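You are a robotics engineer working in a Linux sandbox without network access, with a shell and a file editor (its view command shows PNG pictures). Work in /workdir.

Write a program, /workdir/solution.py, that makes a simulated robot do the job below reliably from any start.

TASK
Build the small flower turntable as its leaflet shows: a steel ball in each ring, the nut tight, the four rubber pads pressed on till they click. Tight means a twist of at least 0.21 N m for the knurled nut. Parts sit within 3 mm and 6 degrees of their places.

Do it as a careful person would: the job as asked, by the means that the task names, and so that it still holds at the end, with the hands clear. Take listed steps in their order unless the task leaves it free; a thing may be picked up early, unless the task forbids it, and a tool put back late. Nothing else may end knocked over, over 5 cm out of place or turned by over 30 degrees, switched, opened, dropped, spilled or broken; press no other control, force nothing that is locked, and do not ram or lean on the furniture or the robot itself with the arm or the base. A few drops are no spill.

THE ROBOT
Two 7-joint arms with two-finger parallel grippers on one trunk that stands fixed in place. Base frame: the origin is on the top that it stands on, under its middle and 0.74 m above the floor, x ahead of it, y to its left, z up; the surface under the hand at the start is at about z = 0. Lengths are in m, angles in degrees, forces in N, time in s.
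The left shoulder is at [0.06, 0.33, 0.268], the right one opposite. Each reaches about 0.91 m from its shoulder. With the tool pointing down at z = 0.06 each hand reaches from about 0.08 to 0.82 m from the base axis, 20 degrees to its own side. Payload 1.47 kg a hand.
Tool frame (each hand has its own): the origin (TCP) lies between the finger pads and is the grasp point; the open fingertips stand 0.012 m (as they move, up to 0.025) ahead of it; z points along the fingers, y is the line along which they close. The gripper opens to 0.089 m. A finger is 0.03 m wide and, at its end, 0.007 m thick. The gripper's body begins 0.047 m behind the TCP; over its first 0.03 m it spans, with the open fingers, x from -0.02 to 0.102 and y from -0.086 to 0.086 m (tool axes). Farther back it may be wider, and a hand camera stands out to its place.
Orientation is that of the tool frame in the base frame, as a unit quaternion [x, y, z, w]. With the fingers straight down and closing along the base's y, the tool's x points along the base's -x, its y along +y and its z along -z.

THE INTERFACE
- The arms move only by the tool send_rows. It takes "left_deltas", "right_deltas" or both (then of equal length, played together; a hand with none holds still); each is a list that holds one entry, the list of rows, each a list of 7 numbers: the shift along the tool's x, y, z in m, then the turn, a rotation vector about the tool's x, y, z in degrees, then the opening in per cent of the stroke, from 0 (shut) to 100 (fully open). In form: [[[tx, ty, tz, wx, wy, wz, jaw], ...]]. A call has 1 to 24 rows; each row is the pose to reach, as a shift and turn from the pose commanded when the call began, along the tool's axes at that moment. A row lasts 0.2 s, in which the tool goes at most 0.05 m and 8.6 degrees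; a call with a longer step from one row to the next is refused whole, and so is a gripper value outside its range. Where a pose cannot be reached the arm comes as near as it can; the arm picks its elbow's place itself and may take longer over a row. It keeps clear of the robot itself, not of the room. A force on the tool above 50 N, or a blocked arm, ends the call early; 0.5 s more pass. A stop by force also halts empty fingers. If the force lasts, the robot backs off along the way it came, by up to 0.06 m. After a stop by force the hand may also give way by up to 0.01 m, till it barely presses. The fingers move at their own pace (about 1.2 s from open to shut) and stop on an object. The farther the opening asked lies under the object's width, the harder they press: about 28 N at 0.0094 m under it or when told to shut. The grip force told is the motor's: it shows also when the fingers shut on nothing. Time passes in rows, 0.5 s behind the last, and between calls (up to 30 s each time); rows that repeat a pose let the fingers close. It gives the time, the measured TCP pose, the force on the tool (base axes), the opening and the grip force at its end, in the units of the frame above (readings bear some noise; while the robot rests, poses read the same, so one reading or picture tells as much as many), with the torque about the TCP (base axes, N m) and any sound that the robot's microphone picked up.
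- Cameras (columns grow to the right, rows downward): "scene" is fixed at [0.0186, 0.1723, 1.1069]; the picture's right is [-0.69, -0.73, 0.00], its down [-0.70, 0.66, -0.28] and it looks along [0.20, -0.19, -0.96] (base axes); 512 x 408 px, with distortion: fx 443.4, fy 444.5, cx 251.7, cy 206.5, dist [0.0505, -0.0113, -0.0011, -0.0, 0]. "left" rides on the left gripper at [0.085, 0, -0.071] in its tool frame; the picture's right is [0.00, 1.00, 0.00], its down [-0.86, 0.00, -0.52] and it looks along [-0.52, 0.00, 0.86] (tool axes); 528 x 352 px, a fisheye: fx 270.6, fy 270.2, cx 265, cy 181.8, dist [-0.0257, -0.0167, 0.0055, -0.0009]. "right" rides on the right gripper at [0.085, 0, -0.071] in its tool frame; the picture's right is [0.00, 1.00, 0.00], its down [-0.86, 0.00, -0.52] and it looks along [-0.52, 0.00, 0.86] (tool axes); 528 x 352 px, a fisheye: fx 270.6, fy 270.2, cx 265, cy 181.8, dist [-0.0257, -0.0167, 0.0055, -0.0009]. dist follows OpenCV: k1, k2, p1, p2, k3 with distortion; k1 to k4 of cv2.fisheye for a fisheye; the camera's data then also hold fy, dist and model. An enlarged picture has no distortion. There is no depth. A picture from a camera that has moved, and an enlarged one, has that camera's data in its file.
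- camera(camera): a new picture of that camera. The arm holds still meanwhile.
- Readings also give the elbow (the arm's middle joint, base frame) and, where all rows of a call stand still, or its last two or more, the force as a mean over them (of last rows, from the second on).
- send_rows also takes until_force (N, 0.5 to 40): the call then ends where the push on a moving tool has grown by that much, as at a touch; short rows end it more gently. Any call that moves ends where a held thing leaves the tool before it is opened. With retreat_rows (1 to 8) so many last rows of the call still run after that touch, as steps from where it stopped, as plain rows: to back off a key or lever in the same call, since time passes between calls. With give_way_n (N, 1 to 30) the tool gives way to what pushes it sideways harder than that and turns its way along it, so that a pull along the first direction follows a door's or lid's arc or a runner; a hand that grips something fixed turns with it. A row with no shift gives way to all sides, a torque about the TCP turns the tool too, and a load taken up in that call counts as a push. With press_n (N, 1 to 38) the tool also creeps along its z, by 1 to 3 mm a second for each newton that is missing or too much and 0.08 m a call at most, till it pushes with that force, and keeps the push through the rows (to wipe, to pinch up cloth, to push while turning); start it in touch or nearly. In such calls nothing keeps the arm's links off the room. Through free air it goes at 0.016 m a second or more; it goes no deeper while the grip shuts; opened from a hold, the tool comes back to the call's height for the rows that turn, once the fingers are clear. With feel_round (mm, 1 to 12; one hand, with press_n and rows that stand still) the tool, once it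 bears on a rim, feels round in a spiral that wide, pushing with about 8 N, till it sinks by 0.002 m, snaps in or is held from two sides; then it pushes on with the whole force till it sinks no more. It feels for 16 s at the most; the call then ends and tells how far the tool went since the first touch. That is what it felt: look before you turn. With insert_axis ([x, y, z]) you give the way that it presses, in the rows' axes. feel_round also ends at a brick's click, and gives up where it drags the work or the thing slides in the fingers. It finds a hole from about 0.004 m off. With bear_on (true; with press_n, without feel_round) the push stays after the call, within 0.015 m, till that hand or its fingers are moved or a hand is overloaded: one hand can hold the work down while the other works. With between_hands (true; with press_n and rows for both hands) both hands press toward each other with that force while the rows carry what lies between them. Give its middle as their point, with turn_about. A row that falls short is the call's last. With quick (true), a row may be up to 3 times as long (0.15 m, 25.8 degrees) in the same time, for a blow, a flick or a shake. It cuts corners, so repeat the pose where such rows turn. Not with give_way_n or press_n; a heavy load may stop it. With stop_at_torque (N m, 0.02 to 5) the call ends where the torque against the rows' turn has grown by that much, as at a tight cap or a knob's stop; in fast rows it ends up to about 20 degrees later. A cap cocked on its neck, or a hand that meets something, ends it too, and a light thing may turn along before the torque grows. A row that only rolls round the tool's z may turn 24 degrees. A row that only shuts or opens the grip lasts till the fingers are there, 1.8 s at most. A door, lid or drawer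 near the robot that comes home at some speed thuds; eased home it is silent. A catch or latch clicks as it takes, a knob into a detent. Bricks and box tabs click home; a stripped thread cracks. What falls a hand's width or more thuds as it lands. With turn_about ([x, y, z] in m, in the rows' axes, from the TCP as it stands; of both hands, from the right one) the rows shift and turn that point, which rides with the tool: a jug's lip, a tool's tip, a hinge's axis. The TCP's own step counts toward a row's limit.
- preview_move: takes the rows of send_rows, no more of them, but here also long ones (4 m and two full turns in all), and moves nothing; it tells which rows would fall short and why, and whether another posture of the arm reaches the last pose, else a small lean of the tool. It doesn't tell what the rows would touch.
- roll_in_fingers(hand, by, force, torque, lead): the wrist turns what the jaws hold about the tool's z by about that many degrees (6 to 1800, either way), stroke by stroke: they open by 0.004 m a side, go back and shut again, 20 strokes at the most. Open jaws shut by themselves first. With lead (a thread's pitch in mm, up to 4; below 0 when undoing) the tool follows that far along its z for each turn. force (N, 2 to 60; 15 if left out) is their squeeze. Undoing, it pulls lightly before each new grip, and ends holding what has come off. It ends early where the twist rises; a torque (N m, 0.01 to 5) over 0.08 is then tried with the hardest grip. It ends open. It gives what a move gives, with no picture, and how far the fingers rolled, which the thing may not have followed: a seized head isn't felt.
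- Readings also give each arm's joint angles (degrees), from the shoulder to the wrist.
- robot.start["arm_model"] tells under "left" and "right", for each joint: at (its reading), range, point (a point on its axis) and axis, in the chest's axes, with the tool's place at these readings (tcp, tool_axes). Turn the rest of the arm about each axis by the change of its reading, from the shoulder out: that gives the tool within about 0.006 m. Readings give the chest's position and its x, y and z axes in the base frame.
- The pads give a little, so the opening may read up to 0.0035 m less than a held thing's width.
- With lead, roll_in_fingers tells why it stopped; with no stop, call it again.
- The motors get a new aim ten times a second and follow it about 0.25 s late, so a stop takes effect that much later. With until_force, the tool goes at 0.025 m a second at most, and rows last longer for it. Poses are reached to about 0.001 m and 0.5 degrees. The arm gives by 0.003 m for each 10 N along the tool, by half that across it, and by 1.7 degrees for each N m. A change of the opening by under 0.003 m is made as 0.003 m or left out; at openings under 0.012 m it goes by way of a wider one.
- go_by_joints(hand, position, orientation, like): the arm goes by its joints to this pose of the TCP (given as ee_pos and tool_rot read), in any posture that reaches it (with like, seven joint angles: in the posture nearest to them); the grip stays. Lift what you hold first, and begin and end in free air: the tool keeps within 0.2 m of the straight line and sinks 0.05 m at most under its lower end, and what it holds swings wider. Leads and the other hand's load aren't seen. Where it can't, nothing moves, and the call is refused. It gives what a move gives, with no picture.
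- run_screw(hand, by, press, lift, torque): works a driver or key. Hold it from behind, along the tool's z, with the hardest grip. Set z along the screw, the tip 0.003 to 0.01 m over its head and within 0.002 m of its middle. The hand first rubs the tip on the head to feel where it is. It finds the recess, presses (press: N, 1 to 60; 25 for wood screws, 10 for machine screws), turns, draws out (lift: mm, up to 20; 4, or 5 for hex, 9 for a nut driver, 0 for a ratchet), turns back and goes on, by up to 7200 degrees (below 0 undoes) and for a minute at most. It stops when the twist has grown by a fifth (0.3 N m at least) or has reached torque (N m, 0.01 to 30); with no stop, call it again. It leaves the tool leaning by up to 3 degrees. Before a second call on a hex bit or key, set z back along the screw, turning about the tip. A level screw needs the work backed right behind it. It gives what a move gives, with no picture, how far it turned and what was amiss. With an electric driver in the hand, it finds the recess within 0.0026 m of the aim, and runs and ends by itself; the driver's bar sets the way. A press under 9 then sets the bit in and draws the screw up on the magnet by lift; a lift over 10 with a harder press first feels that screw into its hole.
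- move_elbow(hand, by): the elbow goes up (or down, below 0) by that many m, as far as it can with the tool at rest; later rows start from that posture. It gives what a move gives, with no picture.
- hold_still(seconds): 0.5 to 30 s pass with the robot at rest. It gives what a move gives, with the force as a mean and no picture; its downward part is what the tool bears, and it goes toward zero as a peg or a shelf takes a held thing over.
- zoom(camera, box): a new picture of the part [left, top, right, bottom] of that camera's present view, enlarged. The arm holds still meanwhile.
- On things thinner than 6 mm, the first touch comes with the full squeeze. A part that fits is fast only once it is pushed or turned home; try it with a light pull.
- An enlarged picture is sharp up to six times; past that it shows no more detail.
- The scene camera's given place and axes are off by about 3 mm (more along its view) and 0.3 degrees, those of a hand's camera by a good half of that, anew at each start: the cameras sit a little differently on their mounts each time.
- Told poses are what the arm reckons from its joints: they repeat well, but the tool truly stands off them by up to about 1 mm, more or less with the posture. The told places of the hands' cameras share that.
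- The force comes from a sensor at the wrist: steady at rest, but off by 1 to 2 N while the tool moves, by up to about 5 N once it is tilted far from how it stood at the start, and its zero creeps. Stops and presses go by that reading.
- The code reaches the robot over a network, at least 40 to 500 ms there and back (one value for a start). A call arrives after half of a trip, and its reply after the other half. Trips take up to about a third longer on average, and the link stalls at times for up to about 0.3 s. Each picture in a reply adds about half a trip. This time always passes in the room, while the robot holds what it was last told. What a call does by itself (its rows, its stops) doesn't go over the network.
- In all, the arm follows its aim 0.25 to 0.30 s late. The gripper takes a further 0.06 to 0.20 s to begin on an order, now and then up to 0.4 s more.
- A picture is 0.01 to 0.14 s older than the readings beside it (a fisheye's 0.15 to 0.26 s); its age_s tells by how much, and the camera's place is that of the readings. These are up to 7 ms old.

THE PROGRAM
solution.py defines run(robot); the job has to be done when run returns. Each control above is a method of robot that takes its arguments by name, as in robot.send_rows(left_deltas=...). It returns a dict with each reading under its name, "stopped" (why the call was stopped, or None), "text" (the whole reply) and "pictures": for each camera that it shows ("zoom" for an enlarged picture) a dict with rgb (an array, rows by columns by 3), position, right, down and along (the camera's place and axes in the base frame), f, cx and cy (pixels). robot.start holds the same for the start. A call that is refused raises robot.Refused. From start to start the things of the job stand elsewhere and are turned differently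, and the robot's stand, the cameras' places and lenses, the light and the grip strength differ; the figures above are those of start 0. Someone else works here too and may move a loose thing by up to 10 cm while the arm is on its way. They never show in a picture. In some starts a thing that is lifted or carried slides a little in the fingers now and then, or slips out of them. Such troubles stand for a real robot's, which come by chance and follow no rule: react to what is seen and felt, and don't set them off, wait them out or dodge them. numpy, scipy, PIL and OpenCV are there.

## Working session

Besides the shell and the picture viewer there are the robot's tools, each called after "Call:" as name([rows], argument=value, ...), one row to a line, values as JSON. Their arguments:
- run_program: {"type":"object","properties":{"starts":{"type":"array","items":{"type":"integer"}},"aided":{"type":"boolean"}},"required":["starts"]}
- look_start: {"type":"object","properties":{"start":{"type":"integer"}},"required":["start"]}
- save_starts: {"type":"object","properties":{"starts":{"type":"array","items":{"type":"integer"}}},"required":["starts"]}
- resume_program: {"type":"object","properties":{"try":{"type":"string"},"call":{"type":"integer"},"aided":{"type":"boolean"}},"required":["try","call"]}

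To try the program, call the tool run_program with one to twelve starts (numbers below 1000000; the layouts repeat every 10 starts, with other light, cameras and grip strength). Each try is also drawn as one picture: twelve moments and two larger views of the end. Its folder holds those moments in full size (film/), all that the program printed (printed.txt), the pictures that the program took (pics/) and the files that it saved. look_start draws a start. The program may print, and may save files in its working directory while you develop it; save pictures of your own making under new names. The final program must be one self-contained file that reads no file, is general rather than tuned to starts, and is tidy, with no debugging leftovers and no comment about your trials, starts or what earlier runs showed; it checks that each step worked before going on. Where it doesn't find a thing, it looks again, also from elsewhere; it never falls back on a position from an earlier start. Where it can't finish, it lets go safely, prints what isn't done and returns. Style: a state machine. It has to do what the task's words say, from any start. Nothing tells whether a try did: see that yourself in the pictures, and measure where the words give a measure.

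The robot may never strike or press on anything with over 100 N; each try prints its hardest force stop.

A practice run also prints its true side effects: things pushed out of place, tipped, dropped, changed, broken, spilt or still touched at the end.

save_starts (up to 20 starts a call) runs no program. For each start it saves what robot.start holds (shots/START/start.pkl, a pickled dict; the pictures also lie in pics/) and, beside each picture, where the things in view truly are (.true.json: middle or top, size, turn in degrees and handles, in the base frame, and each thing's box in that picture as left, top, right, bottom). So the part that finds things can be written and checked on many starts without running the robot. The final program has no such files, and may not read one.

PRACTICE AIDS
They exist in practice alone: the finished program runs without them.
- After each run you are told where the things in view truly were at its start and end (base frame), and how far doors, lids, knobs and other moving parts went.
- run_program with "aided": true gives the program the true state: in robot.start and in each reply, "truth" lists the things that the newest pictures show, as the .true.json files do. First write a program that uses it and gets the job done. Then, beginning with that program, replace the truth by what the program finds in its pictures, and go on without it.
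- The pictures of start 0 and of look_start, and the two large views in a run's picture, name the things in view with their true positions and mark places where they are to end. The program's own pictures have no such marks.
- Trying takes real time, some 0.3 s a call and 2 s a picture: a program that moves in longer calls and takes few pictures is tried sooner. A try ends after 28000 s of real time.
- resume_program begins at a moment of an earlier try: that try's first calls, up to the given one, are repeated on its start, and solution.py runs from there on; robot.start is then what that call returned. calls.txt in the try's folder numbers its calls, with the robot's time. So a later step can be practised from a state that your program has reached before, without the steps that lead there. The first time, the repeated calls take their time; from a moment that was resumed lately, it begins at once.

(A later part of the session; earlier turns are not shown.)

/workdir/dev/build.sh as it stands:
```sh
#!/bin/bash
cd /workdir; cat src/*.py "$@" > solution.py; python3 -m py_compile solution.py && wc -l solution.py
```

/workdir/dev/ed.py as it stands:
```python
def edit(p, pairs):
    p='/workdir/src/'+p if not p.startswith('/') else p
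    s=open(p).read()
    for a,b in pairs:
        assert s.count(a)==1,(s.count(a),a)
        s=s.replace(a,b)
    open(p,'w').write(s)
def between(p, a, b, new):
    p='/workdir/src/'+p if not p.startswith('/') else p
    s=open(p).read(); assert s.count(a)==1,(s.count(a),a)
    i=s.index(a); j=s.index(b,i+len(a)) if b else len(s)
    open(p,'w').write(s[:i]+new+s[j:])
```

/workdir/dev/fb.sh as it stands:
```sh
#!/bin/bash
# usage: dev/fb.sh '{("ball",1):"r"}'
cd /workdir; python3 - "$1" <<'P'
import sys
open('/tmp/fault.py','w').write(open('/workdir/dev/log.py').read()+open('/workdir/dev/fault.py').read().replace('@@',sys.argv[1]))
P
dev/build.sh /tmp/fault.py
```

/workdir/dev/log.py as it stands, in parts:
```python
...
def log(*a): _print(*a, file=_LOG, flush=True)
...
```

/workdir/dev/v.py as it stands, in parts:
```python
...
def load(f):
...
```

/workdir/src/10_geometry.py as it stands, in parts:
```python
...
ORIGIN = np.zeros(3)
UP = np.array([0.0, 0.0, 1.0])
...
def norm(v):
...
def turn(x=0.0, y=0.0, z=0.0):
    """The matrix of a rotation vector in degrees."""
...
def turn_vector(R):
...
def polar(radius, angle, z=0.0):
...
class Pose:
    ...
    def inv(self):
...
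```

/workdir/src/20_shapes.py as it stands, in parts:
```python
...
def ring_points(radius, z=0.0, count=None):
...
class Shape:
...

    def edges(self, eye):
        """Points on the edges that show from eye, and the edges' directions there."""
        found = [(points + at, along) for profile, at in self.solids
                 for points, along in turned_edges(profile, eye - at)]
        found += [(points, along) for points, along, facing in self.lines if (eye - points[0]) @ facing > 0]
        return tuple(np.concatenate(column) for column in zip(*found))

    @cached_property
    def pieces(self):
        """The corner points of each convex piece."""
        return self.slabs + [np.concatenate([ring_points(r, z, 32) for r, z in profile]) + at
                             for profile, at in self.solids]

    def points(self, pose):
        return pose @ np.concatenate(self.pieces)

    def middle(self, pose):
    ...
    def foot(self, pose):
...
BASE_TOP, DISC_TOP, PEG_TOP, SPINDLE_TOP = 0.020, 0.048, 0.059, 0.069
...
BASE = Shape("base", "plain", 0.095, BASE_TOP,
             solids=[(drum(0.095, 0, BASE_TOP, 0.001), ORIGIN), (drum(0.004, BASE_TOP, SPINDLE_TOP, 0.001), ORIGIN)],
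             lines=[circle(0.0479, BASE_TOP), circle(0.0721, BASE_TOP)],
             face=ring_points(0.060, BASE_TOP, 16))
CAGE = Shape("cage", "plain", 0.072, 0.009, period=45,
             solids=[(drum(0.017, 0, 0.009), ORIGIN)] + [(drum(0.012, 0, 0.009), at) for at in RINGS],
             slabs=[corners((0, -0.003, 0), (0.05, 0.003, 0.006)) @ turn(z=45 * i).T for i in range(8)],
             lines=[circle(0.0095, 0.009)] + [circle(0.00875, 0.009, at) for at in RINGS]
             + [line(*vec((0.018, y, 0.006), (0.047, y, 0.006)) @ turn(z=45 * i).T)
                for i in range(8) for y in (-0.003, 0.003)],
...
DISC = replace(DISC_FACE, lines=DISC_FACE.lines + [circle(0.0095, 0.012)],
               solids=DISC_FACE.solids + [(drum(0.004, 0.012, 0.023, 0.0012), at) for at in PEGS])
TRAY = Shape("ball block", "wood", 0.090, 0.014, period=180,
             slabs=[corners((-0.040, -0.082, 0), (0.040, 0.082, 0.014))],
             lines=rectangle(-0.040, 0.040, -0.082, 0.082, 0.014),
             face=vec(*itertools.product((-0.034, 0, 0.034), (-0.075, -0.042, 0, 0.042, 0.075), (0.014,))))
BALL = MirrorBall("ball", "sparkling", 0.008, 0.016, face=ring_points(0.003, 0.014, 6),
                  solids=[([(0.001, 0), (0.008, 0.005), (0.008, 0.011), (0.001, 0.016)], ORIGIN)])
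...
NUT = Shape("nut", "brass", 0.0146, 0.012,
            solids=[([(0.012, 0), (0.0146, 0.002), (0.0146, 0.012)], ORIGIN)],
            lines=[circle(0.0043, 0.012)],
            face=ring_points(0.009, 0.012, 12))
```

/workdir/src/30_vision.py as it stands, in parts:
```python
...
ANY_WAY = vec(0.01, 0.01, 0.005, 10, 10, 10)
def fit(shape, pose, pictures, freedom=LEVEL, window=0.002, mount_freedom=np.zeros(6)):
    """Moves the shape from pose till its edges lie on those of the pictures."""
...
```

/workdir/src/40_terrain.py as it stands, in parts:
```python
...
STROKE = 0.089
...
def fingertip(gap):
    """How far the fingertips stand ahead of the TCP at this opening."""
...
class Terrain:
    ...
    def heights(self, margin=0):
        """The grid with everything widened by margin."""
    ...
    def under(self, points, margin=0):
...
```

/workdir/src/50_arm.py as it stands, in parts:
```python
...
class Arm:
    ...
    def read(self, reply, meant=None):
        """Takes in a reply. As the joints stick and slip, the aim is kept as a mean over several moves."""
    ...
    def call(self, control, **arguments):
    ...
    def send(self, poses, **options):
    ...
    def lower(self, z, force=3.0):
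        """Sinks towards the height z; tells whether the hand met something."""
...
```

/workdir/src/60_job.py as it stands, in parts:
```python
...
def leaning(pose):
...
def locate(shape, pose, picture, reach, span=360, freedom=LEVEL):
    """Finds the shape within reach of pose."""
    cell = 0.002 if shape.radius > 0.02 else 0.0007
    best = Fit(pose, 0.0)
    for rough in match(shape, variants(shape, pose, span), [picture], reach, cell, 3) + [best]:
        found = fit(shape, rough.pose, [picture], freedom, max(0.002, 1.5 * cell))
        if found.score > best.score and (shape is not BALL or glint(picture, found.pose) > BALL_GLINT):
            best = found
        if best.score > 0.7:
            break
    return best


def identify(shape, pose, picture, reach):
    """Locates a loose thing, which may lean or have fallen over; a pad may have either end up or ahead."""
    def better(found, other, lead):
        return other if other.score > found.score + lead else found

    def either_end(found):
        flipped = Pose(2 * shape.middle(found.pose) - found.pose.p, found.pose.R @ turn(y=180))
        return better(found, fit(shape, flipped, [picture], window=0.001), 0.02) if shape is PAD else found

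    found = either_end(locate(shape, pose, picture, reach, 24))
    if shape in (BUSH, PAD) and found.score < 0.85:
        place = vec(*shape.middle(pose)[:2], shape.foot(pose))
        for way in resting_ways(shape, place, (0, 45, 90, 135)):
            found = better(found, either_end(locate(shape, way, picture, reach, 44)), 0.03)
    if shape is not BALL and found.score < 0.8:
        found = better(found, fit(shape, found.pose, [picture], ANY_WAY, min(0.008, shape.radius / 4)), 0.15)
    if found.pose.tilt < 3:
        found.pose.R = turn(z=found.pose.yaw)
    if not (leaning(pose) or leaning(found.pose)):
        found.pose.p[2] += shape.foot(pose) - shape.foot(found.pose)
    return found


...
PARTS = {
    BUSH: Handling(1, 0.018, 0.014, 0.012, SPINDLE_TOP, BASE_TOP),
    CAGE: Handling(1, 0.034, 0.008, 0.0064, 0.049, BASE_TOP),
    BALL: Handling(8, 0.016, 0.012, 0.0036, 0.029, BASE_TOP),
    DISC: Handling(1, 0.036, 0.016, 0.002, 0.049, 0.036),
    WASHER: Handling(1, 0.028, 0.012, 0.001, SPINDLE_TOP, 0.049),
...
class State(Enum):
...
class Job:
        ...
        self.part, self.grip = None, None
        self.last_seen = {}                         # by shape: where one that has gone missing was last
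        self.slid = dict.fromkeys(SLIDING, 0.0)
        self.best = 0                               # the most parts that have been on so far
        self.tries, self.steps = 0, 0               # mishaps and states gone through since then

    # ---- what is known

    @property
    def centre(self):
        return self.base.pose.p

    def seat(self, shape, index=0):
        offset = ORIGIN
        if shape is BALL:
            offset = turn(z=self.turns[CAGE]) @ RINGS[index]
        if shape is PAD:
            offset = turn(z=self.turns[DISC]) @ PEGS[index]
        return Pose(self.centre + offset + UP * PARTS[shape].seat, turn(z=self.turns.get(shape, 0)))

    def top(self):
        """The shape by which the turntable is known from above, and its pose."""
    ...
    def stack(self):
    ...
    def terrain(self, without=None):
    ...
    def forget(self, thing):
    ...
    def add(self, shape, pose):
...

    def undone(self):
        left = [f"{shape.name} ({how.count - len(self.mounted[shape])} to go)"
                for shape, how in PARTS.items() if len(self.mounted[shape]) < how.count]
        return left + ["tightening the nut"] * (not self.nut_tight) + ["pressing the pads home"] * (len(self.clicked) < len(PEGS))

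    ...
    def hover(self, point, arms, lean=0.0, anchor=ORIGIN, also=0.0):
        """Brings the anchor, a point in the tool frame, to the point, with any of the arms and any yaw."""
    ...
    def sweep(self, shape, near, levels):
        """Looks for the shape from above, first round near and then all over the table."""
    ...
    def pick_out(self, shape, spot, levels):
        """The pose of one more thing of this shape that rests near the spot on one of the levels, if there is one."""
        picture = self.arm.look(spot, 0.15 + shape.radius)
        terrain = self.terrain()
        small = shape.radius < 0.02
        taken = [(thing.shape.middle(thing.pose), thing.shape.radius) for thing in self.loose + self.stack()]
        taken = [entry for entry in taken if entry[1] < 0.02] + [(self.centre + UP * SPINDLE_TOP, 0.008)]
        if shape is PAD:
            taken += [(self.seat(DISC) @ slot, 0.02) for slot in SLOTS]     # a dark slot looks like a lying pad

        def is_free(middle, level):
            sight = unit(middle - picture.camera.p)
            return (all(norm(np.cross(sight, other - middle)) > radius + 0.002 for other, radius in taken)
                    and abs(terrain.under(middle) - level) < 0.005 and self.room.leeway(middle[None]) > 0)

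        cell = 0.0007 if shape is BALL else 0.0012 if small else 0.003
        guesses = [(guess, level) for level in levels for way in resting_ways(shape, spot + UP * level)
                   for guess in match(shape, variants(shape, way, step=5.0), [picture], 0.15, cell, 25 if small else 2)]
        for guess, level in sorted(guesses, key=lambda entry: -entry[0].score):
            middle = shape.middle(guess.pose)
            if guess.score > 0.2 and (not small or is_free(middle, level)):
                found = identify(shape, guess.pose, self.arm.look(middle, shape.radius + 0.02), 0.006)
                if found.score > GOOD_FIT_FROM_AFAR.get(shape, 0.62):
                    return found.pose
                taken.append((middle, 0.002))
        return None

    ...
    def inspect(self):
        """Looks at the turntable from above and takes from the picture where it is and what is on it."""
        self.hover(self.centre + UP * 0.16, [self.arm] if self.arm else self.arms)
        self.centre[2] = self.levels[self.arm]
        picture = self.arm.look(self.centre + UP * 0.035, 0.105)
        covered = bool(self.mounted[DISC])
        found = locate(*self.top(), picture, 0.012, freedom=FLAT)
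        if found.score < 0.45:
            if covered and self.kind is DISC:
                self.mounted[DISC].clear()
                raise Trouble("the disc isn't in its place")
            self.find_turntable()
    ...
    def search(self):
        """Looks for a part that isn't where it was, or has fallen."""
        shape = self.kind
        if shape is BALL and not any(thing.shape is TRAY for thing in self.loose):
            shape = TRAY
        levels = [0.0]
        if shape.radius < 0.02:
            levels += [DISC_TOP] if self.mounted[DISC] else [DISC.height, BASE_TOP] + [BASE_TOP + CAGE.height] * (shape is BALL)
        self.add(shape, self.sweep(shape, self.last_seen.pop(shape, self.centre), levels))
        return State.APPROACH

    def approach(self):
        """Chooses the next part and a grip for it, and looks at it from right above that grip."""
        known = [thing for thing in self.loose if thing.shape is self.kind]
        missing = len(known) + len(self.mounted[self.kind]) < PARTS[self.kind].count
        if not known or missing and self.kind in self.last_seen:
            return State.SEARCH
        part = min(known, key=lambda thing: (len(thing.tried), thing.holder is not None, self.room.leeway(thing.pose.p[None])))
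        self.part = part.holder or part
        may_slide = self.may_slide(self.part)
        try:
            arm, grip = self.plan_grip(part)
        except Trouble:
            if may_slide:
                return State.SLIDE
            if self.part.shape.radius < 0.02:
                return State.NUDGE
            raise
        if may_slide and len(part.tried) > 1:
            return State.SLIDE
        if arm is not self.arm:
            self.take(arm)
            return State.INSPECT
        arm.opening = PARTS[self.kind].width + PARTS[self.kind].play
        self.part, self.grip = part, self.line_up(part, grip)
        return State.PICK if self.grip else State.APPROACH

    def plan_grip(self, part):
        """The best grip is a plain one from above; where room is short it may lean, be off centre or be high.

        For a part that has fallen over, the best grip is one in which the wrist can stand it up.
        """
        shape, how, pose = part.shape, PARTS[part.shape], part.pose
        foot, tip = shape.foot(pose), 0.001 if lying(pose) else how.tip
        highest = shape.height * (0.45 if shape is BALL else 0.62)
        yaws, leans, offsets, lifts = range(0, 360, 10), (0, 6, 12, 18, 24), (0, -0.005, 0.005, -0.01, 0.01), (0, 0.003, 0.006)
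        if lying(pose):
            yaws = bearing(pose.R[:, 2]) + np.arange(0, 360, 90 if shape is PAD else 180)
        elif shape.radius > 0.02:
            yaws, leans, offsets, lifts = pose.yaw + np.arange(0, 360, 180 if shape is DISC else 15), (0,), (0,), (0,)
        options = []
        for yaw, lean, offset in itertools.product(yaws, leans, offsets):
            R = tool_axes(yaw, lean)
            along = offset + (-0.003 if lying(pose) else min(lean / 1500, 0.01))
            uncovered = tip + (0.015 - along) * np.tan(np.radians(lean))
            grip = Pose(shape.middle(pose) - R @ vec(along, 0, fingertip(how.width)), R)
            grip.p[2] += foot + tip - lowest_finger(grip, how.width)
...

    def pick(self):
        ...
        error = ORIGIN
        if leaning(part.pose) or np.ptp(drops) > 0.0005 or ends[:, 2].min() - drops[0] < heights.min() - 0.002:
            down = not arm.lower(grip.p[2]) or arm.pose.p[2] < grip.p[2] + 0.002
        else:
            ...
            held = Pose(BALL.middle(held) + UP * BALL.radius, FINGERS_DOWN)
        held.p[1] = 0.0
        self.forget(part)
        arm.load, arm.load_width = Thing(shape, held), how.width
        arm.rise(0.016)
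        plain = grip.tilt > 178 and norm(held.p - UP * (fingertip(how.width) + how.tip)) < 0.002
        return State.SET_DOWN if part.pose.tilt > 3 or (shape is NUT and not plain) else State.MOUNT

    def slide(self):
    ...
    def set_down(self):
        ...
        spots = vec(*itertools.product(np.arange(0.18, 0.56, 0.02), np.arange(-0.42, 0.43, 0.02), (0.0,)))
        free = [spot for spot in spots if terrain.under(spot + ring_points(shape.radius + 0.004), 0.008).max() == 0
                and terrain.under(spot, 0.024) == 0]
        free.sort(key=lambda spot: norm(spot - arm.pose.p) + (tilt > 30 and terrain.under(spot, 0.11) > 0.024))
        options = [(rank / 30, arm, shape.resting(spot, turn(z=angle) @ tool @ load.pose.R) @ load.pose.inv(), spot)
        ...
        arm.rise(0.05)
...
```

View /tmp/m.png

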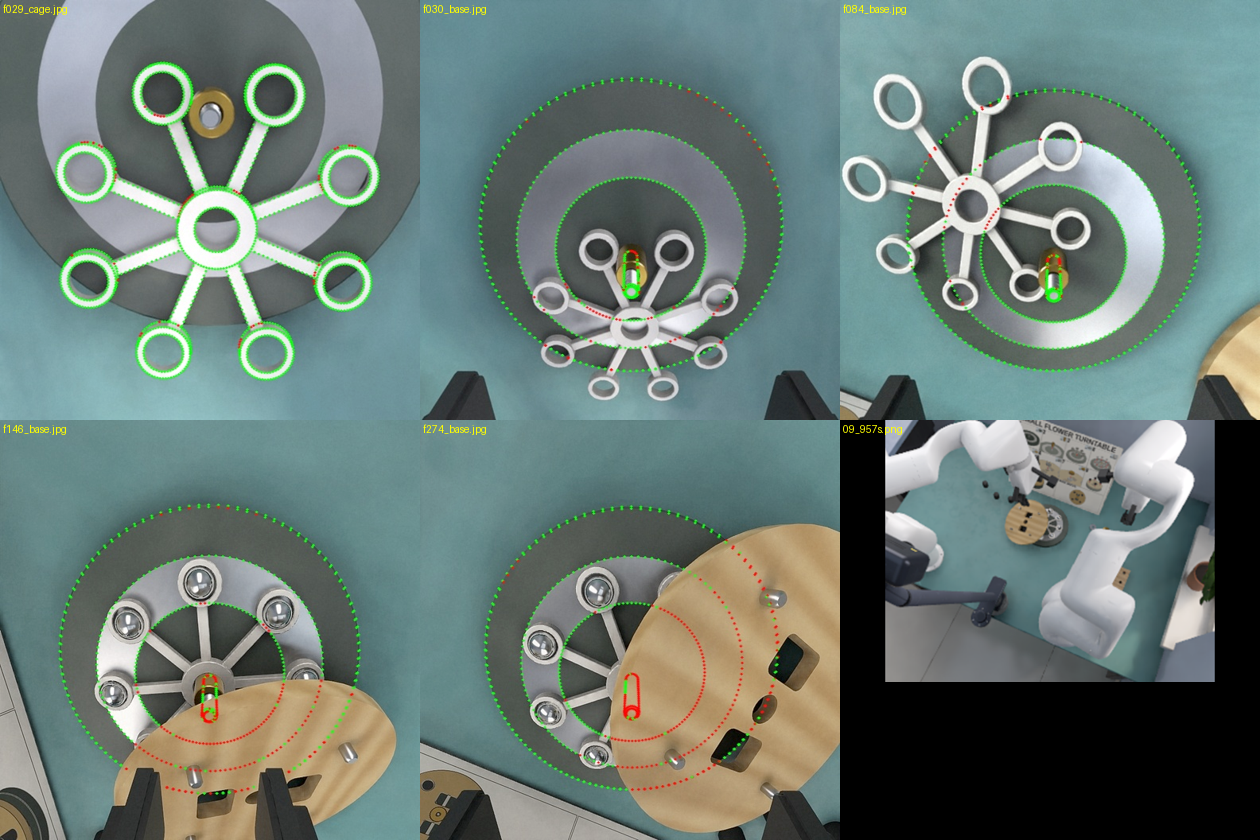

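```bash
cd /workdir; sed -n "110,330p" runs/034_start34/log.txt | grep -E "fit#.*cage score (0\.[5-9]|1)|== (pick|set_d|mount|search)|!!|TOUCH|left the|n=1 " | sed -E 's/ sw=.*out=\S+//' | cut -c1-125 | head -70
```

```text
!! FAULT cage share 0.57 at [ 351.52 -113.42   83.55] t=195.9
   197.3 r send_ n=1  p=[ 351.1 -113.9  113.2] gap=24.1 F=[-0.6, 0.8, 0.0]  
!! MOUNT: the cage slipped out of the fingers.
   198.5 r send_ n=1  p=[ 351.1 -113.9  113.2] gap=31.6 F=[-0.4, 0.6, 0.0]  
== search cage t=202.0
   210.2 r send_ n=1  p=[ 349.9 -158.   352.7] gap=88.7 F=[-0.2, 0.5, 0.0]  
    fit#29 cage score 0.93 at [ 338.89 -150.17   17.25] moved [ 0.57  3.02 17.15] yaw 18.0 tilt 13.6
    fit#30 cage score 0.90 at [ 339.21 -148.61   17.62] moved [ 0.32 -0.43  0.37] yaw 18.0 tilt 13.6
== pick cage t=214.8
   217.8 r send_ n=1  p=[ 336.3 -155.3   75.6] gap=42.2 F=[-0.3, 0.8, 0.1]  
   222.6 r send_ n=1  p=[ 336.8 -155.2   47.4] gap=42.2 F=[-0.5, 0.5, -0.3]  
   224.2 r send_ n=1  p=[ 336.9 -155.2   47.7] gap=32.6 F=[-0.6, 0.5, 0.9]  
== set_down cage t=225.5
   231.0 r send_ n=14 {'until_force': 3.0} p=[ 300.6 -219.6   31.2] gap=32.6 F=[-0.4, 0.7, 0.1] stopped in row 12 (right hand
   232.4 r send_ n=1  p=[ 300.6 -219.6   31.2] gap=41.5 F=[-0.6, 1.0, -0.1]  
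    fit#37 cage score 0.89 at [ 299.54 -220.05    0.83] moved [-0.46 -0.05  0.83] yaw 8.8 tilt 0.0
== pick cage t=242.7
   246.8 r send_ n=6 {'until_force': 3.0} p=[ 299.7 -219.9   30.5] gap=41.5 F=[-0.6, 1.0, 0.3] stopped in row 5 (right hand):
   247.8 r send_ n=1  p=[ 299.7 -220.1   31.3] gap=41.5 F=[-0.5, 0.8, 0.0]  
   249.3 r send_ n=1  p=[ 299.8 -220.2   31.3] gap=32.6 F=[-0.6, 1.0, 0.1]  
== mount cage t=250.5
   252.6 r send_ n=12  p=[ 337.2 -130.1  111.4] gap=23.5 F=[-0.2, 0.3, 0.0] stopped in row 7 (right hand): the held thing lef
!! MOUNT: the cage slipped out of the fingers.
   253.8 r send_ n=1  p=[ 337.1 -129.9  111.3] gap=31.6 F=[-0.4, 1.0, -0.2]  
== search cage t=257.2
   265.1 r send_ n=1  p=[ 349.6 -128.5  352.7] gap=88.7 F=[0.2, 0.7, -0.4]  
    fit#48 cage score 0.92 at [ 322.08 -164.22   14.82] moved [ 2.06  5.33 15.35] yaw 20.4 tilt 10.9
    fit#49 cage score 0.91 at [ 322.5  -163.06   14.93] moved [ 0.42 -0.84  0.12] yaw 20.4 tilt 10.9
== pick cage t=269.7
   272.8 r send_ n=1  p=[ 320.4 -168.1   68.3] gap=41.5 F=[-0.4, 0.4, -0.2]  
   277.0 r send_ n=1  p=[ 320.6 -168.7   44.7] gap=41.5 F=[-0.2, 0.9, -0.5]  
   279.1 r send_ n=1  p=[ 321.8 -168.4   47.9] gap=21.8 F=[-0.3, 0.1, -0.1] stopped in row 1 (right hand): the held thing lef
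!! PICK: the fingers didn't close on the cage.
   280.1 r send_ n=1  p=[ 321.7 -168.4   47.8] gap=29.6 F=[0.2, 0.5, -0.2]  
   289.2 r send_ n=1  p=[ 300. -330.  520.] gap=88.7 F=[-0.1, 0.7, -0.3]  
   290.3 r send_ n=1  p=[ 300. -330.  520.] gap=88.7 F=[-0.2, 0.9, -0.2]  
   292.3 l send_ n=1  p=[299.6 330.3 520. ] gap=88.4 F=[0.3, 0.0, -0.9]  
   293.4 l send_ n=1  p=[299.6 330.4 520. ] gap=88.4 F=[0.3, 0.1, -0.8]  
!! The cage isn't where it was; looking for it.
== search cage t=344.0
   353.2 r send_ n=1  p=[ 289.8 -188.5  352.7] gap=88.4 F=[0.2, 0.5, -0.4]  
    fit#65 cage score 0.94 at [ 327.25 -164.41   14.61] moved [-0.28  2.26 14.58] yaw 18.6 tilt 11.1
    fit#66 cage score 0.91 at [ 328.05 -163.42   15.21] moved [0.8  0.99 0.6 ] yaw 18.6 tilt 11.1
== pick cage t=357.9
   360.9 r send_ n=1  p=[ 326.6 -168.6   69.6] gap=42.2 F=[0.0, 0.3, -0.2]  
   361.9 r send_ n=1  p=[ 326.6 -168.5   69.6] gap=42.2 F=[0.1, 0.4, -0.3]  
   366.3 r send_ n=1  p=[ 325.1 -168.9   44.7] gap=42.2 F=[0.1, 0.4, -0.2]  
   368.4 r send_ n=1  p=[ 326.2 -168.6   47.8] gap=22.8 F=[0.4, -0.4, 1.5] stopped in row 1 (right hand): the held thing left
!! PICK: the fingers didn't close on the cage.
   369.6 r send_ n=1  p=[ 326.3 -168.5   47.8] gap=30.9 F=[0.2, 0.4, 0.0]  
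    fit#73 cage score 0.92 at [ 329.29 -162.4    15.23] moved [-0.76 -0.98  0.02] yaw 19.5 tilt 11.1
== pick cage t=379.5
   382.5 r send_ n=1  p=[ 327.2 -168.1   71.4] gap=42.2 F=[0.5, 0.5, -0.2]  
   387.1 r send_ n=1  p=[ 327.1 -167.2   44.6] gap=42.2 F=[0.4, 0.7, 0.2]  
   388.7 r send_ n=1  p=[ 327.3 -167.6   45.1] gap=32.6 F=[0.6, 0.9, 0.4]  
== set_down cage t=389.9
   395.2 r send_ n=15 {'until_force': 3.0} p=[ 300.5 -219.7   31.3] gap=32.6 F=[0.0, 0.5, 0.5] stopped in row 13 (right hand)
   396.4 r send_ n=1  p=[ 300.1 -219.9   31.2] gap=41.5 F=[0.3, 0.6, -0.3]  
    fit#80 cage score 0.89 at [ 299.77 -220.14    0.87] moved [-0.23 -0.14  0.87] yaw 18.7 tilt 0.0
== pick cage t=405.4
   409.4 r send_ n=6 {'until_force': 3.0} p=[ 299.8 -219.8   30.4] gap=41.5 F=[-0.1, 0.2, 0.4] stopped in row 5 (right hand):
   410.4 r send_ n=1  p=[ 299.9 -220.    31.4] gap=41.5 F=[0.4, 0.2, -0.1]  
   412.0 r send_ n=1  p=[ 299.9 -220.    31.3] gap=32.6 F=[0.4, 0.3, -0.2]  
== mount cage t=413.2
   415.2 r send_ n=12  p=[ 333.4 -139.2  107.7] gap=23.5 F=[-0.1, 0.4, 0.1] stopped in row 7 (right hand): the held thing lef
!! MOUNT: the cage slipped out of the fingers.
   416.5 r send_ n=1  p=[ 333.9 -138.7  107.9] gap=31.6 F=[0.2, 0.2, -0.2]  
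   424.7 l send_ n=1  p=[299.9 330.3 519.7] gap=88.4 F=[0.3, 0.0, -0.8]  
   425.7 l send_ n=1  p=[299.9 330.3 519.7] gap=88.4 F=[0.3, 0.1, -0.7]  
   428.5 r send_ n=1  p=[ 300.2 -329.6  520.1] gap=88.7 F=[0.3, 0.4, 0.3]  
```

```bash
cd /workdir; cat > /tmp/e.py <<'E'
exec(open('/workdir/dev/ed.py').read())
edit('20_shapes.py',[("""    @cached_property
    def pieces(self):""","""    @property
    def small(self):
        return self.radius < 0.02

    @cached_property
    def pieces(self):""")])
edit('60_job.py',[
("cell = 0.002 if shape.radius > 0.02 else 0.0007","cell = 0.0007 if shape.small else 0.002"),
("""    if shape is not BALL and found.score < 0.8:
        found = better(found, fit(shape, found.pose, [picture], ANY_WAY, min(0.008, shape.radius / 4)), 0.15)
    if found.pose.tilt < 3:
        found.pose.R = turn(z=found.pose.yaw)
    if not (leaning(pose) or leaning(found.pose)):
        found.pose.p[2] += shape.foot(pose) - shape.foot(found.pose)
    return found
""","""    tilts = [ORIGIN] + [polar(15, angle) for angle in range(0, 360, 60) if shape in (CAGE, DISC)]
    for start in [Pose(found.pose.p, turn(*tilt) @ found.pose.R) for tilt in tilts]:
        if shape is not BALL and found.score < 0.8:
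            lead = 0.02 if leaning(found.pose) else 0.15
            found = better(found, fit(shape, start, [picture], ANY_WAY, min(0.008, shape.radius / 4)), lead)
    if found.pose.tilt < 3:
        found.pose.R = turn(z=found.pose.yaw)
    rise = shape.foot(found.pose) - shape.foot(pose)
    if not (leaning(pose) or leaning(found.pose)) and (shape.small or abs(rise) < 0.003):
        found.pose.p[2] -= rise
    return found
"""),
("""        small = shape.radius < 0.02
        taken = [(thing.shape.middle(thing.pose), thing.shape.radius) for thing in self.loose + self.stack()]
        taken = [entry for entry in taken if entry[1] < 0.02] + [(self.centre + UP * SPINDLE_TOP, 0.008)]
""","""        taken = [(thing.shape.middle(thing.pose), thing.shape.radius) for thing in self.loose + self.stack() if thing.shape.small]
        taken.append((self.centre + UP * SPINDLE_TOP, 0.008))
"""),
("0.0012 if small else 0.003","0.0012 if shape.small else 0.003"),
("25 if small else 2)","25 if shape.small else 2)"),
("(not small or is_free(middle, level))","(not shape.small or is_free(middle, level))"),
("""        if shape.radius < 0.02:
            levels += [DISC_TOP] if self.mounted[DISC] else [DISC.height, BASE_TOP] + [BASE_TOP + CAGE.height] * (shape is BALL)
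        self.add(shape, self.sweep(shape, self.last_seen.pop(shape, self.centre), levels))
        return State.APPROACH
""","""        if shape.small:
            levels += [DISC_TOP] if self.mounted[DISC] else [DISC.height, BASE_TOP] + [BASE_TOP + CAGE.height] * (shape is BALL)
        elif shape is not TRAY:
            levels += [BASE_TOP, 2 * BASE_TOP]
        self.add(shape, self.sweep(shape, self.last_seen.pop(shape, self.centre), levels))
        return State.INSPECT if shape is DISC else State.APPROACH
"""),
("if self.part.shape.radius < 0.02:","if self.part.shape.small:"),
("        elif shape.radius > 0.02:\n","        elif not shape.small:\n"),
("""    def undone(self):
""","""    def disc_astray(self):
        \"\"\"Whether the disc is due but isn't known to lie clear of the turntable, which it may then hide.\"\"\"
        return self.kind is DISC and not self.mounted[DISC] and not any(
            thing.shape is DISC and norm((thing.pose.p - self.centre)[:2]) > BASE.radius + DISC.radius - 0.005
            for thing in self.loose)

    def undone(self):
"""),
("""        self.hover(self.centre + UP * 0.16, [self.arm] if self.arm else self.arms)
""","""        if self.disc_astray():
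            return State.APPROACH
        self.hover(self.centre + UP * 0.16, [self.arm] if self.arm else self.arms)
"""),
("""        held.p[1] = 0.0
        self.forget(part)
""","""        held.p[1] = 0.0
        plain = grip.tilt > 178 and norm(held.p - UP * (fingertip(how.width) + how.tip)) < 0.002
        afresh = part.pose.tilt > 3 or self.disc_astray() or (shape is NUT and not plain)
        self.forget(part)
"""),
("""        plain = grip.tilt > 178 and norm(held.p - UP * (fingertip(how.width) + how.tip)) < 0.002
        return State.SET_DOWN if part.pose.tilt > 3 or (shape is NUT and not plain) else State.MOUNT
""","""        return State.SET_DOWN if afresh else State.MOUNT
"""),
("""        if leaning(part.pose) or np.ptp(drops) > 0.0005 or ends[:, 2].min() - drops[0] < heights.min() - 0.002:
""","""        if shape is CAGE and leaning(part.pose):
            down = arm.lower(grip.p[2] - 0.004)
            error = UP * (arm.pose.p[2] + 0.0008 - grip.p[2])
        elif leaning(part.pose) or np.ptp(drops) > 0.0005 or ends[:, 2].min() - drops[0] < heights.min() - 0.002:
"""),
("""        free = [spot for spot in spots if terrain.under(spot + ring_points(shape.radius + 0.004), 0.008).max() == 0
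                and terrain.under(spot, 0.024) == 0]
""","""        free = list(spots[terrain.under(spots, max(0.024, shape.radius + 0.012)) == 0])
"""),
])
E
python3 /tmp/e.py
cat > dev/fault.py <<'E'


# ---- development: drops parts on purpose.  FAULTS: name -> (drops, lowest share); "stop": name ends the try once that is on
import random as _random
FAULTS = @@
_rng = [None]; _count = {}; _job = [None]; _mounting = [False]
_travel, _follow, _mount, _inspect = Arm.travel, Arm.follow, Job.mount, Job.inspect
def _f_mount(self):
    _job[0] = self; _mounting[0] = True
    try: return _mount(self)
    finally: _mounting[0] = False
def _f_inspect(self):
    out = _inspect(self)
    if any(s.name == FAULTS.get("stop") and len(self.mounted[s]) == PARTS[s].count for s in PARTS):
        _print("STOP: reached"); self.undone = lambda: []; return State.FINISHED
    return out
def _f_travel(self, goal, terrain):
    self.fault = None
    if self.load and _mounting[0]:
        name = self.load.shape.name
        n = _count[name] = _count.get(name, 0) + 1
        if _rng[0] is None: _rng[0] = _random.Random(str(self.robot.start["left_ee_pos"]) + str(FAULTS) + str(self.robot.start["pictures"]["scene"]["f"]))
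        drops, low = FAULTS.get(name, (0, 0))
        if n <= drops: self.fault = _rng[0].uniform(low, 1); _job[0].tries = _job[0].steps = 0
    return _travel(self, goal, terrain)
def _f_follow(self, path):
    share, self.fault = getattr(self, "fault", None), None
    if share is None: return _follow(self, path)
    k = min(len(path), max(1, int(share * len(path)) + 2))
    if k > 24: _follow(self, path[:k - 24])
    poses = path[max(0, k - 24):k]
    steps = [self.aim.inv() @ pose for pose in poses]
    rows = [[*s.p.tolist(), *turn_vector(s.R).tolist(), float(np.clip(100 * (self.opening if i < len(steps) - 3 else self.load_width + 0.012) / STROKE, 0, 100))] for i, s in enumerate(steps)]
    load, self.load = self.load, None
    self.read(self.call("send_rows", **{f"{self.side}_deltas": [rows]}), poses[-1])
    log(f"!! FAULT {load.shape.name} share {share:.2f} at {(self.pose @ load.pose).p * 1000} t={_T[0]}")
    self.load = load; _quiet[0] = True
    self.send([self.aim])
_quiet = [False]; _print2 = print
def print(*a):
    if _quiet[0] and "slipped" in a[0]: _quiet[0] = False; log("!!", *a); _print(a[0].split()[2], end=" ")
    else: _print2(*a)
Arm.travel, Arm.follow, Job.mount, Job.inspect = _f_travel, _f_follow, _f_mount, _f_inspect
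E
dev/fb.sh '{"cage":(3,0.45),"disc":(4,0.4),"stop":"disc"}'
```

```text
1814 solution.py
```

Call:
run_program(starts=[30,31,34,35])

```text
start 30: the program ran to its end; ended at 1006 s after 624 calls; force stops 0; side effects: none; picture: runs/035_start30/film.png
truly, at the start (base frame, m): green spindle base middle [0.258, 0.118, 0.035], turned -81.0 degrees; brass bush middle [0.428, 0.004, 0.015], turned -106.0 degrees; ball cage middle [0.259, -0.103, 0.005], turned -79.0 degrees; steel ball middle [0.149, -0.256, 0.019], turned -95.0 degrees; steel ball middle [0.191, -0.26, 0.019], turned -95.0 degrees; steel ball middle [0.233, -0.263, 0.019], turned -95.0 degrees; steel ball middle [0.275, -0.267, 0.019], turned -95.0 degrees; steel ball middle [0.146, -0.298, 0.019], turned -95.0 degrees; steel ball middle [0.188, -0.302, 0.019], turned -95.0 degrees; steel ball middle [0.229, -0.305, 0.019], turned -95.0 degrees; steel ball middle [0.271, -0.309, 0.019], turned -95.0 degrees; plywood disc middle [0.265, 0.382, 0.012], turned -100.0 degrees; thick washer middle [0.422, -0.065, 0.004], turned -100.0 degrees; knurled nut middle [0.429, -0.149, 0.006], turned -58.0 degrees; rubber pad middle [0.402, 0.201, 0.013], turned -77.0 degrees; rubber pad middle [0.446, 0.329, 0.013], turned -95.0 degrees
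truly, at the end (base frame, m): green spindle base middle [0.243, 0.091, 0.035], turned -81.0 degrees; brass bush middle [0.244, 0.091, 0.035], turned -151.0 degrees; ball cage middle [0.244, 0.09, 0.025], turned -62.0 degrees; steel ball middle [0.227, 0.032, 0.028], turned -31.0 degrees; steel ball middle [0.191, 0.06, 0.028], turned -44.0 degrees; steel ball middle [0.272, 0.036, 0.028], turned -13.0 degrees; steel ball middle [0.301, 0.072, 0.028], turned -52.0 degrees; steel ball middle [0.185, 0.106, 0.028], turned -68.0 degrees; plywood disc middle [0.26, 0.148, 0.053], turned 167.0 degrees; thick washer middle [0.422, -0.065, 0.004], turned -100.0 degrees; knurled nut middle [0.429, -0.149, 0.006], turned -58.0 degrees; rubber pad middle [0.402, 0.201, 0.013], turned -77.0 degrees; rubber pad middle [0.446, 0.329, 0.013], turned -95.0 degrees; rubber pad middle [0.54, 0.339, 0.013], turned -101.0 degrees; rubber pad middle [0.505, 0.437, 0.013], turned -67.0 degrees; potted bay middle [0.295, -0.497, 0.253], turned 0.0 degrees
The bush isn't where it was; looking for it.
NUDGE: there is no room or reach for the hand.
INSPECT: the turntable has been moved.
cage cage cage disc disc disc SEARCH: the disc is nowhere to be seen.
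SEARCH: the disc is nowhere to be seen.
SEARCH: the disc is nowhere to be seen.
SEARCH: the disc is nowhere to be seen.
Not done: disc (1 to go), washer (1 to go), nut (1 to go), pad (4 to go), tightening the nut, pressing the pads home.

start 31: the program ran to its end; ended at 438 s after 210 calls; force stops 0; side effects: none; picture: runs/035_start31/film.png
truly, at the start (base frame, m): green spindle base middle [0.243, 0.013, 0.035], turned -86.0 degrees; brass bush middle [0.4, -0.14, 0.015], turned -107.0 degrees; ball cage middle [0.204, -0.203, 0.005], turned -87.0 degrees; steel ball middle [0.243, -0.326, 0.019], turned -118.0 degrees; steel ball middle [0.281, -0.346, 0.019], turned -118.0 degrees; steel ball middle [0.318, -0.365, 0.019], turned -118.0 degrees; steel ball middle [0.355, -0.384, 0.019], turned -118.0 degrees; steel ball middle [0.224, -0.363, 0.019], turned -118.0 degrees; steel ball middle [0.261, -0.383, 0.019], turned -118.0 degrees; steel ball middle [0.298, -0.402, 0.019], turned -118.0 degrees; steel ball middle [0.336, -0.422, 0.019], turned -118.0 degrees; plywood disc middle [0.23, 0.264, 0.012], turned -93.0 degrees; thick washer middle [0.329, -0.164, 0.004], turned -106.0 degrees; knurled nut middle [0.437, -0.228, 0.006], turned -65.0 degrees; rubber pad middle [0.385, 0.173, 0.013], turned -68.0 degrees; rubber pad middle [0.402, 0.236, 0.013], turned -91.0 degrees
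truly, at the end (base frame, m): green spindle base middle [0.243, 0.013, 0.035], turned -86.0 degrees; brass bush middle [0.243, 0.013, 0.035], turned -82.0 degrees; ball cage middle [0.181, -0.158, 0.005], turned -70.0 degrees; steel ball middle [0.243, -0.326, 0.019], turned -118.0 degrees; steel ball middle [0.281, -0.346, 0.019], turned -118.0 degrees; plywood disc middle [0.23, 0.264, 0.012], turned -93.0 degrees; thick washer middle [0.329, -0.164, 0.004], turned -106.0 degrees; knurled nut middle [0.437, -0.228, 0.006], turned -65.0 degrees; rubber pad middle [0.385, 0.173, 0.013], turned -68.0 degrees; rubber pad middle [0.402, 0.236, 0.013], turned -91.0 degrees; rubber pad middle [0.362, 0.309, 0.013], turned -81.0 degrees; rubber pad middle [0.406, 0.346, 0.013], turned -101.0 degrees; potted bay middle [0.294, -0.597, 0.253], turned 0.0 degrees
e cage slipped out of the fingers.
MOUNT: the right arm finds no way.
SET_DOWN: the right arm finds no way.
SET_DOWN: the right arm finds no way.
SET_DOWN: the right arm finds no way.
SET_DOWN: the right arm finds no way.
SET_DOWN: the right arm finds no way.
SET_DOWN: the right arm finds no way.
SET_DOWN: the right arm finds no way.
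SET_DOWN: the right arm finds no way.
SET_DOWN: the right arm finds no way.
SET_DOWN: the right arm finds no way.
SET_DOWN: the right arm finds no way.
SET_DOWN: the right arm finds no way.
SET_DOWN: the right arm finds no way.
SET_DOWN: the right arm finds no way.
SET_DOWN: the right arm finds no way.
SET_DOWN: the right arm finds no way.
SET_DOWN: the right arm finds no way.
SET_DOWN: the right arm finds no way.
SET_DOWN: the right arm finds no way.
SET_DOWN: the right arm finds no way.
SET_DOWN: the right arm finds no way.
SET_DOWN: the right arm finds no way.
SET_DOWN: the right arm finds no way.
SET_DOWN: the right arm finds no way.
SET_DOWN: the right arm finds no way.
SET_DOWN: the right arm finds no way.
SET_DOWN: the right arm finds no way.
SET_DOWN: the right arm finds no way.
SET_DOWN: the right arm finds no way.
SET_DOWN: the right arm finds no way.
SET_DOWN: the right arm finds no way.
SET_DOWN: the right arm finds no way.
SET_DOWN: the right arm finds no way.
SET_DOWN: the right arm finds no way.
SET_DOWN: the right arm finds no way.
SET_DOWN: the right arm finds no way.
SET_DOWN: the right arm finds no way.
SET_DOWN: the right arm finds no way.
SET_DOWN: the right arm finds no way.
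SET_DOWN: the right arm finds no way.
SET_DOWN: the right arm finds no way.
SET_DOWN: the right arm finds no way.
SET_DOWN: the right arm finds no way.
SET_DOWN: the right arm finds no way.
SET_DOWN: the right arm finds no way.
SET_DOWN: the right arm finds no way.
SET_DOWN: the right arm finds no way.
SET_DOWN: the right arm finds no way.
SET_DOWN: the right arm finds no way.
SET_DOWN: the right arm finds no way.
SET_DOWN: the right arm finds no way.
SET_DOWN: the right arm finds no way.
SET_DOWN: the right arm finds no way.
SET_DOWN: the right arm finds no way.
SET_DOWN: the right arm finds no way.
SET_DOWN: the right arm finds no way.
SET_DOWN: the right arm finds no way.
SET_DOWN: the right arm finds no way.
SET_DOWN: the right arm finds no way.
SET_DOWN: the right arm finds no way.
Not done: cage (1 to go), ball (8 to go), disc (1 to go), washer (1 to go), nut (1 to go), pad (4 to go), tightening the nut, pressing the pads home.

start 34: the program ran to its end; ended at 979 s after 538 calls; force stops 0; side effects: none; picture: runs/035_start34/film.png
truly, at the start (base frame, m): green spindle base middle [0.372, -0.048, 0.035], turned -85.0 degrees; brass bush middle [0.415, -0.186, 0.015], turned -83.0 degrees; ball cage middle [0.31, -0.25, 0.005], turned -90.0 degrees; steel ball middle [0.184, -0.368, 0.019], turned -93.0 degrees; steel ball middle [0.226, -0.37, 0.019], turned -93.0 degrees; steel ball middle [0.268, -0.372, 0.019], turned -93.0 degrees; steel ball middle [0.31, -0.374, 0.019], turned -93.0 degrees; steel ball middle [0.182, -0.41, 0.019], turned -93.0 degrees; steel ball middle [0.224, -0.412, 0.019], turned -93.0 degrees; steel ball middle [0.266, -0.414, 0.019], turned -93.0 degrees; steel ball middle [0.308, -0.416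, 0.019], turned -93.0 degrees; plywood disc middle [0.268, 0.209, 0.012], turned -85.0 degrees; thick washer middle [0.445, -0.231, 0.004], turned -74.0 degrees; knurled nut middle [0.45, -0.287, 0.006], turned -112.0 degrees; rubber pad middle [0.423, 0.135, 0.013], turned -79.0 degrees; rubber pad middle [0.415, 0.199, 0.013], turned -103.0 degrees
truly, at the end (base frame, m): green spindle base middle [0.372, -0.049, 0.035], turned -85.0 degrees; ball cage middle [0.373, -0.048, 0.025], turned -57.0 degrees; steel ball middle [0.322, -0.081, 0.028], turned -33.0 degrees; steel ball middle [0.406, -0.098, 0.028], turned -26.0 degrees; steel ball middle [0.314, -0.037, 0.028], turned -41.0 degrees; steel ball middle [0.361, -0.108, 0.028], turned -98.0 degrees; steel ball middle [0.34, 0.002, 0.028], turned -105.0 degrees; steel ball middle [0.432, -0.06, 0.028], turned -29.0 degrees; plywood disc middle [0.372, 0.017, 0.051], turned -110.0 degrees; thick washer middle [0.445, -0.231, 0.004], turned -74.0 degrees; knurled nut middle [0.45, -0.287, 0.006], turned -112.0 degrees; rubber pad middle [0.423, 0.135, 0.013], turned -79.0 degrees; rubber pad middle [0.415, 0.199, 0.013], turned -103.0 degrees; rubber pad middle [0.468, 0.118, 0.013], turned -91.0 degrees; rubber pad middle [0.446, 0.268, 0.013], turned -57.0 degrees; potted bay middle [0.344, -0.647, 0.253], turned 0.0 degrees
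cage cage PICK: the fingers didn't close on the cage.
cage disc disc disc SEARCH: the disc is nowhere to be seen.
PICK: the fingers didn't get down beside the disc.
PICK: the fingers didn't get down beside the disc.
APPROACH: there is no room or reach for the hand.
APPROACH: there is no room or reach for the hand.
APPROACH: there is no room or reach for the hand.
APPROACH: there is no room or reach for the hand.
APPROACH: there is no room or reach for the hand.
Not done: disc (1 to go), washer (1 to go), nut (1 to go), pad (4 to go), tightening the nut, pressing the pads home.

start 35: the program ran to its end; ended at 786 s after 528 calls; force stops 0; side effects: none; picture: runs/035_start35/film.png
truly, at the start (base frame, m): green spindle base middle [0.367, -0.041, 0.035], turned -81.0 degrees; brass bush middle [0.458, -0.18, 0.015], turned -90.0 degrees; ball cage middle [0.237, -0.248, 0.005], turned -84.0 degrees; steel ball middle [0.315, -0.386, 0.019], turned -90.0 degrees; steel ball middle [0.357, -0.386, 0.019], turned -90.0 degrees; steel ball middle [0.399, -0.385, 0.019], turned -90.0 degrees; steel ball middle [0.441, -0.385, 0.019], turned -90.0 degrees; steel ball middle [0.315, -0.428, 0.019], turned -90.0 degrees; steel ball middle [0.357, -0.428, 0.019], turned -90.0 degrees; steel ball middle [0.399, -0.427, 0.019], turned -90.0 degrees; steel ball middle [0.441, -0.427, 0.019], turned -90.0 degrees; plywood disc middle [0.314, 0.212, 0.012], turned -83.0 degrees; thick washer middle [0.381, -0.292, 0.004], turned -98.0 degrees; knurled nut middle [0.501, -0.287, 0.006], turned -99.0 degrees; rubber pad middle [0.459, 0.106, 0.013], turned -95.0 degrees; rubber pad middle [0.457, 0.177, 0.013], turned -77.0 degrees
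truly, at the end (base frame, m): green spindle base middle [0.367, -0.041, 0.035], turned -81.0 degrees; ball cage middle [0.368, -0.04, 0.025], turned -58.0 degrees; steel ball middle [0.354, -0.098, 0.028], turned -37.0 degrees; steel ball middle [0.4, -0.091, 0.028], turned 8.0 degrees; steel ball middle [0.317, -0.071, 0.028], turned -31.0 degrees; steel ball middle [0.31, -0.027, 0.028], turned -12.0 degrees; plywood disc middle [0.385, 0.011, 0.054], turned -140.0 degrees; thick washer middle [0.381, -0.292, 0.004], turned -98.0 degrees; knurled nut middle [0.501, -0.287, 0.006], turned -99.0 degrees; rubber pad middle [0.459, 0.106, 0.013], turned -95.0 degrees; rubber pad middle [0.457, 0.177, 0.013], turned -77.0 degrees; rubber pad middle [0.466, 0.239, 0.013], turned -85.0 degrees; rubber pad middle [0.483, 0.321, 0.013], turned -107.0 degrees; potted bay middle [0.344, -0.647, 0.253], turned 0.0 degrees
cage cage cage disc SEARCH: the disc is nowhere to be seen.
SEARCH: the disc is nowhere to be seen.
SEARCH: the disc is nowhere to be seen.
SEARCH: the disc is nowhere to be seen.
Not done: disc (1 to go), washer (1 to go), nut (1 to go), pad (4 to go), tightening the nut, pressing the pads home.
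```

```bash
cd /workdir; for r in 035_start35 035_start34 035_start30; do echo $r; a=$(grep -n "FAULT disc" runs/$r/log.txt | tail -1 | cut -d: -f1); sed -n "$a,\$p" runs/$r/log.txt | grep -E "fit#.*disc|== (pick|set_d|search)|!!|TOUCH" | sed -E 's/ sw=.*out=\S+//' | cut -c1-110 | head -16; done
```

```text
035_start35
!! FAULT disc share 0.80 at [365.04 -32.77  81.97] t=502.3
!! MOUNT: the disc slipped out of the fingers.
== search disc t=506.5
    fit#96 disc score 0.20 at [376.76   5.29  18.91] moved [-0.84  0.79 -1.09] yaw 37.0 tilt 0.0
    fit#97 disc score 0.15 at [387.57  10.98  20.5 ] moved [-0.03  0.48  0.5 ] yaw 51.2 tilt 0.0
    fit#98 disc score 0.18 at [384.99   2.51  19.57] moved [-0.61  0.01 -0.43] yaw 51.5 tilt 0.0
    fit#99 disc score 0.18 at [380.98   4.75  19.79] moved [-0.62  0.25 -0.21] yaw 40.7 tilt 0.0
    fit#100 disc score 0.21 at [376.7    6.45  16.39] moved [-0.05  1.17 -2.51] yaw 36.8 tilt 3.6
    fit#101 disc score 0.16 at [376.5    6.43  15.83] moved [-0.25  1.15 -3.08] yaw 37.9 tilt 8.7
    fit#102 disc score 0.17 at [376.92   7.18  15.1 ] moved [ 0.17  1.89 -3.81] yaw 36.5 tilt 11.2
    fit#103 disc score 0.23 at [377.18   6.11  17.07] moved [ 0.43  0.83 -1.83] yaw 39.1 tilt 16.5
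    fit#104 disc score 0.19 at [377.1    4.1   24.99] moved [ 0.35 -1.19  6.09] yaw 36.2 tilt 18.5
    fit#105 disc score 0.18 at [375.56   4.79  20.15] moved [-1.19 -0.49  1.25] yaw 36.5 tilt 11.1
    fit#106 disc score 0.16 at [376.25   5.86  16.99] moved [-0.5   0.57 -1.92] yaw 37.5 tilt 8.8
    fit#107 disc score 0.21 at [387.59  12.48   0.36] moved [-0.01 -0.02  0.36] yaw 46.0 tilt 0.0
    fit#108 disc score 0.21 at [377.25  10.94  -0.07] moved [-0.35  0.44 -0.07] yaw 37.0 tilt 0.0
035_start34
!! FAULT disc share 0.86 at [372.3  -49.45  79.54] t=777.0
!! MOUNT: the disc slipped out of the fingers.
== search disc t=781.4
    fit#201 disc score 0.20 at [370.57  27.61  -0.43] moved [-0.23  0.31 -0.43] yaw 74.6 tilt 0.0
    fit#202 disc score 0.15 at [363.17  22.18   0.45] moved [0.37 0.88 0.45] yaw 65.2 tilt 0.0
    fit#203 disc score 0.21 at [373.31  19.28  -0.37] moved [ 0.51 -0.02 -0.37] yaw 74.5 tilt 0.0
    fit#204 disc score 0.20 at [368.49  25.32   0.55] moved [-0.31  0.02  0.55] yaw 64.8 tilt 0.0
    fit#205 disc score 0.20 at [373.92  21.51  -3.86] moved [ 0.61  2.23 -3.49] yaw 73.3 tilt 4.0
    fit#206 disc score 0.16 at [374.43  19.86   1.58] moved [1.12 0.58 1.95] yaw 73.0 tilt 16.2
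    fit#207 disc score 0.18 at [373.3   19.2   -0.17] moved [-0.01 -0.08  0.2 ] yaw 75.3 tilt 10.9
    fit#208 disc score 0.19 at [373.49  18.53   1.55] moved [ 0.18 -0.75  1.92] yaw 75.3 tilt 15.8
    fit#209 disc score 0.24 at [374.05  20.43   2.36] moved [0.74 1.15 2.72] yaw 73.3 tilt 15.4
    fit#210 disc score 0.20 at [372.87  18.54  -0.03] moved [-0.44 -0.74  0.33] yaw 74.1 tilt 14.3
    fit#211 disc score 0.16 at [374.31  17.96   2.47] moved [ 1.   -1.32  2.84] yaw 73.3 tilt 14.1
    fit#212 disc score 0.24 at [370.88  22.55  20.11] moved [0.08 0.25 0.11] yaw 68.0 tilt 0.0
    fit#213 disc score 0.16 at [367.56  15.14  20.46] moved [-1.24  0.84  0.46] yaw 62.0 tilt 0.0
035_start30
!! FAULT disc share 0.95 at [243.85  90.56  80.55] t=760.4
!! MOUNT: the disc slipped out of the fingers.
== search disc t=764.7
    fit#273 disc score 0.22 at [264.06 151.93  -0.15] moved [ 0.26 -0.77 -0.15] yaw -5.7 tilt 0.0
    fit#274 disc score 0.18 at [271.84 157.03   0.01] moved [0.04 0.33 0.01] yaw -13.8 tilt 0.0
    fit#275 disc score 0.14 at [270.12 147.34  -1.  ] moved [ 0.32  0.64 -1.  ] yaw 4.0 tilt 0.0
    fit#276 disc score 0.21 at [265.21 151.75   1.  ] moved [-0.59 -0.95  1.  ] yaw -4.9 tilt 0.0
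    fit#277 disc score 0.21 at [262.99 151.2    4.87] moved [-1.06 -0.74  5.02] yaw -5.4 tilt 5.1
    fit#278 disc score 0.20 at [264.26 152.47  -0.05] moved [0.21 0.54 0.11] yaw -7.0 tilt 14.5
    fit#279 disc score 0.20 at [264.11 152.17  -1.95] moved [ 0.05  0.24 -1.8 ] yaw -5.8 tilt 13.8
    fit#280 disc score 0.24 at [261.34 151.09   3.96] moved [-2.72 -0.84  4.11] yaw -7.3 tilt 17.0
    fit#281 disc score 0.24 at [263.68 152.17   4.25] moved [-0.38  0.24  4.41] yaw -7.0 tilt 16.9
    fit#282 disc score 0.20 at [265.28 150.48   5.3 ] moved [ 1.23 -1.46  5.45] yaw -4.7 tilt 13.5
    fit#283 disc score 0.20 at [263.76 151.89   1.82] moved [-0.3  -0.04  1.97] yaw -6.0 tilt 14.2
    fit#284 disc score 0.23 at [262.95 151.79  19.37] moved [ 0.15  0.09 -0.63] yaw -8.1 tilt 0.0
    fit#285 disc score 0.15 at [256.75 145.01  20.18] moved [-0.05 -0.69  0.18] yaw -1.9 tilt 0.0
```

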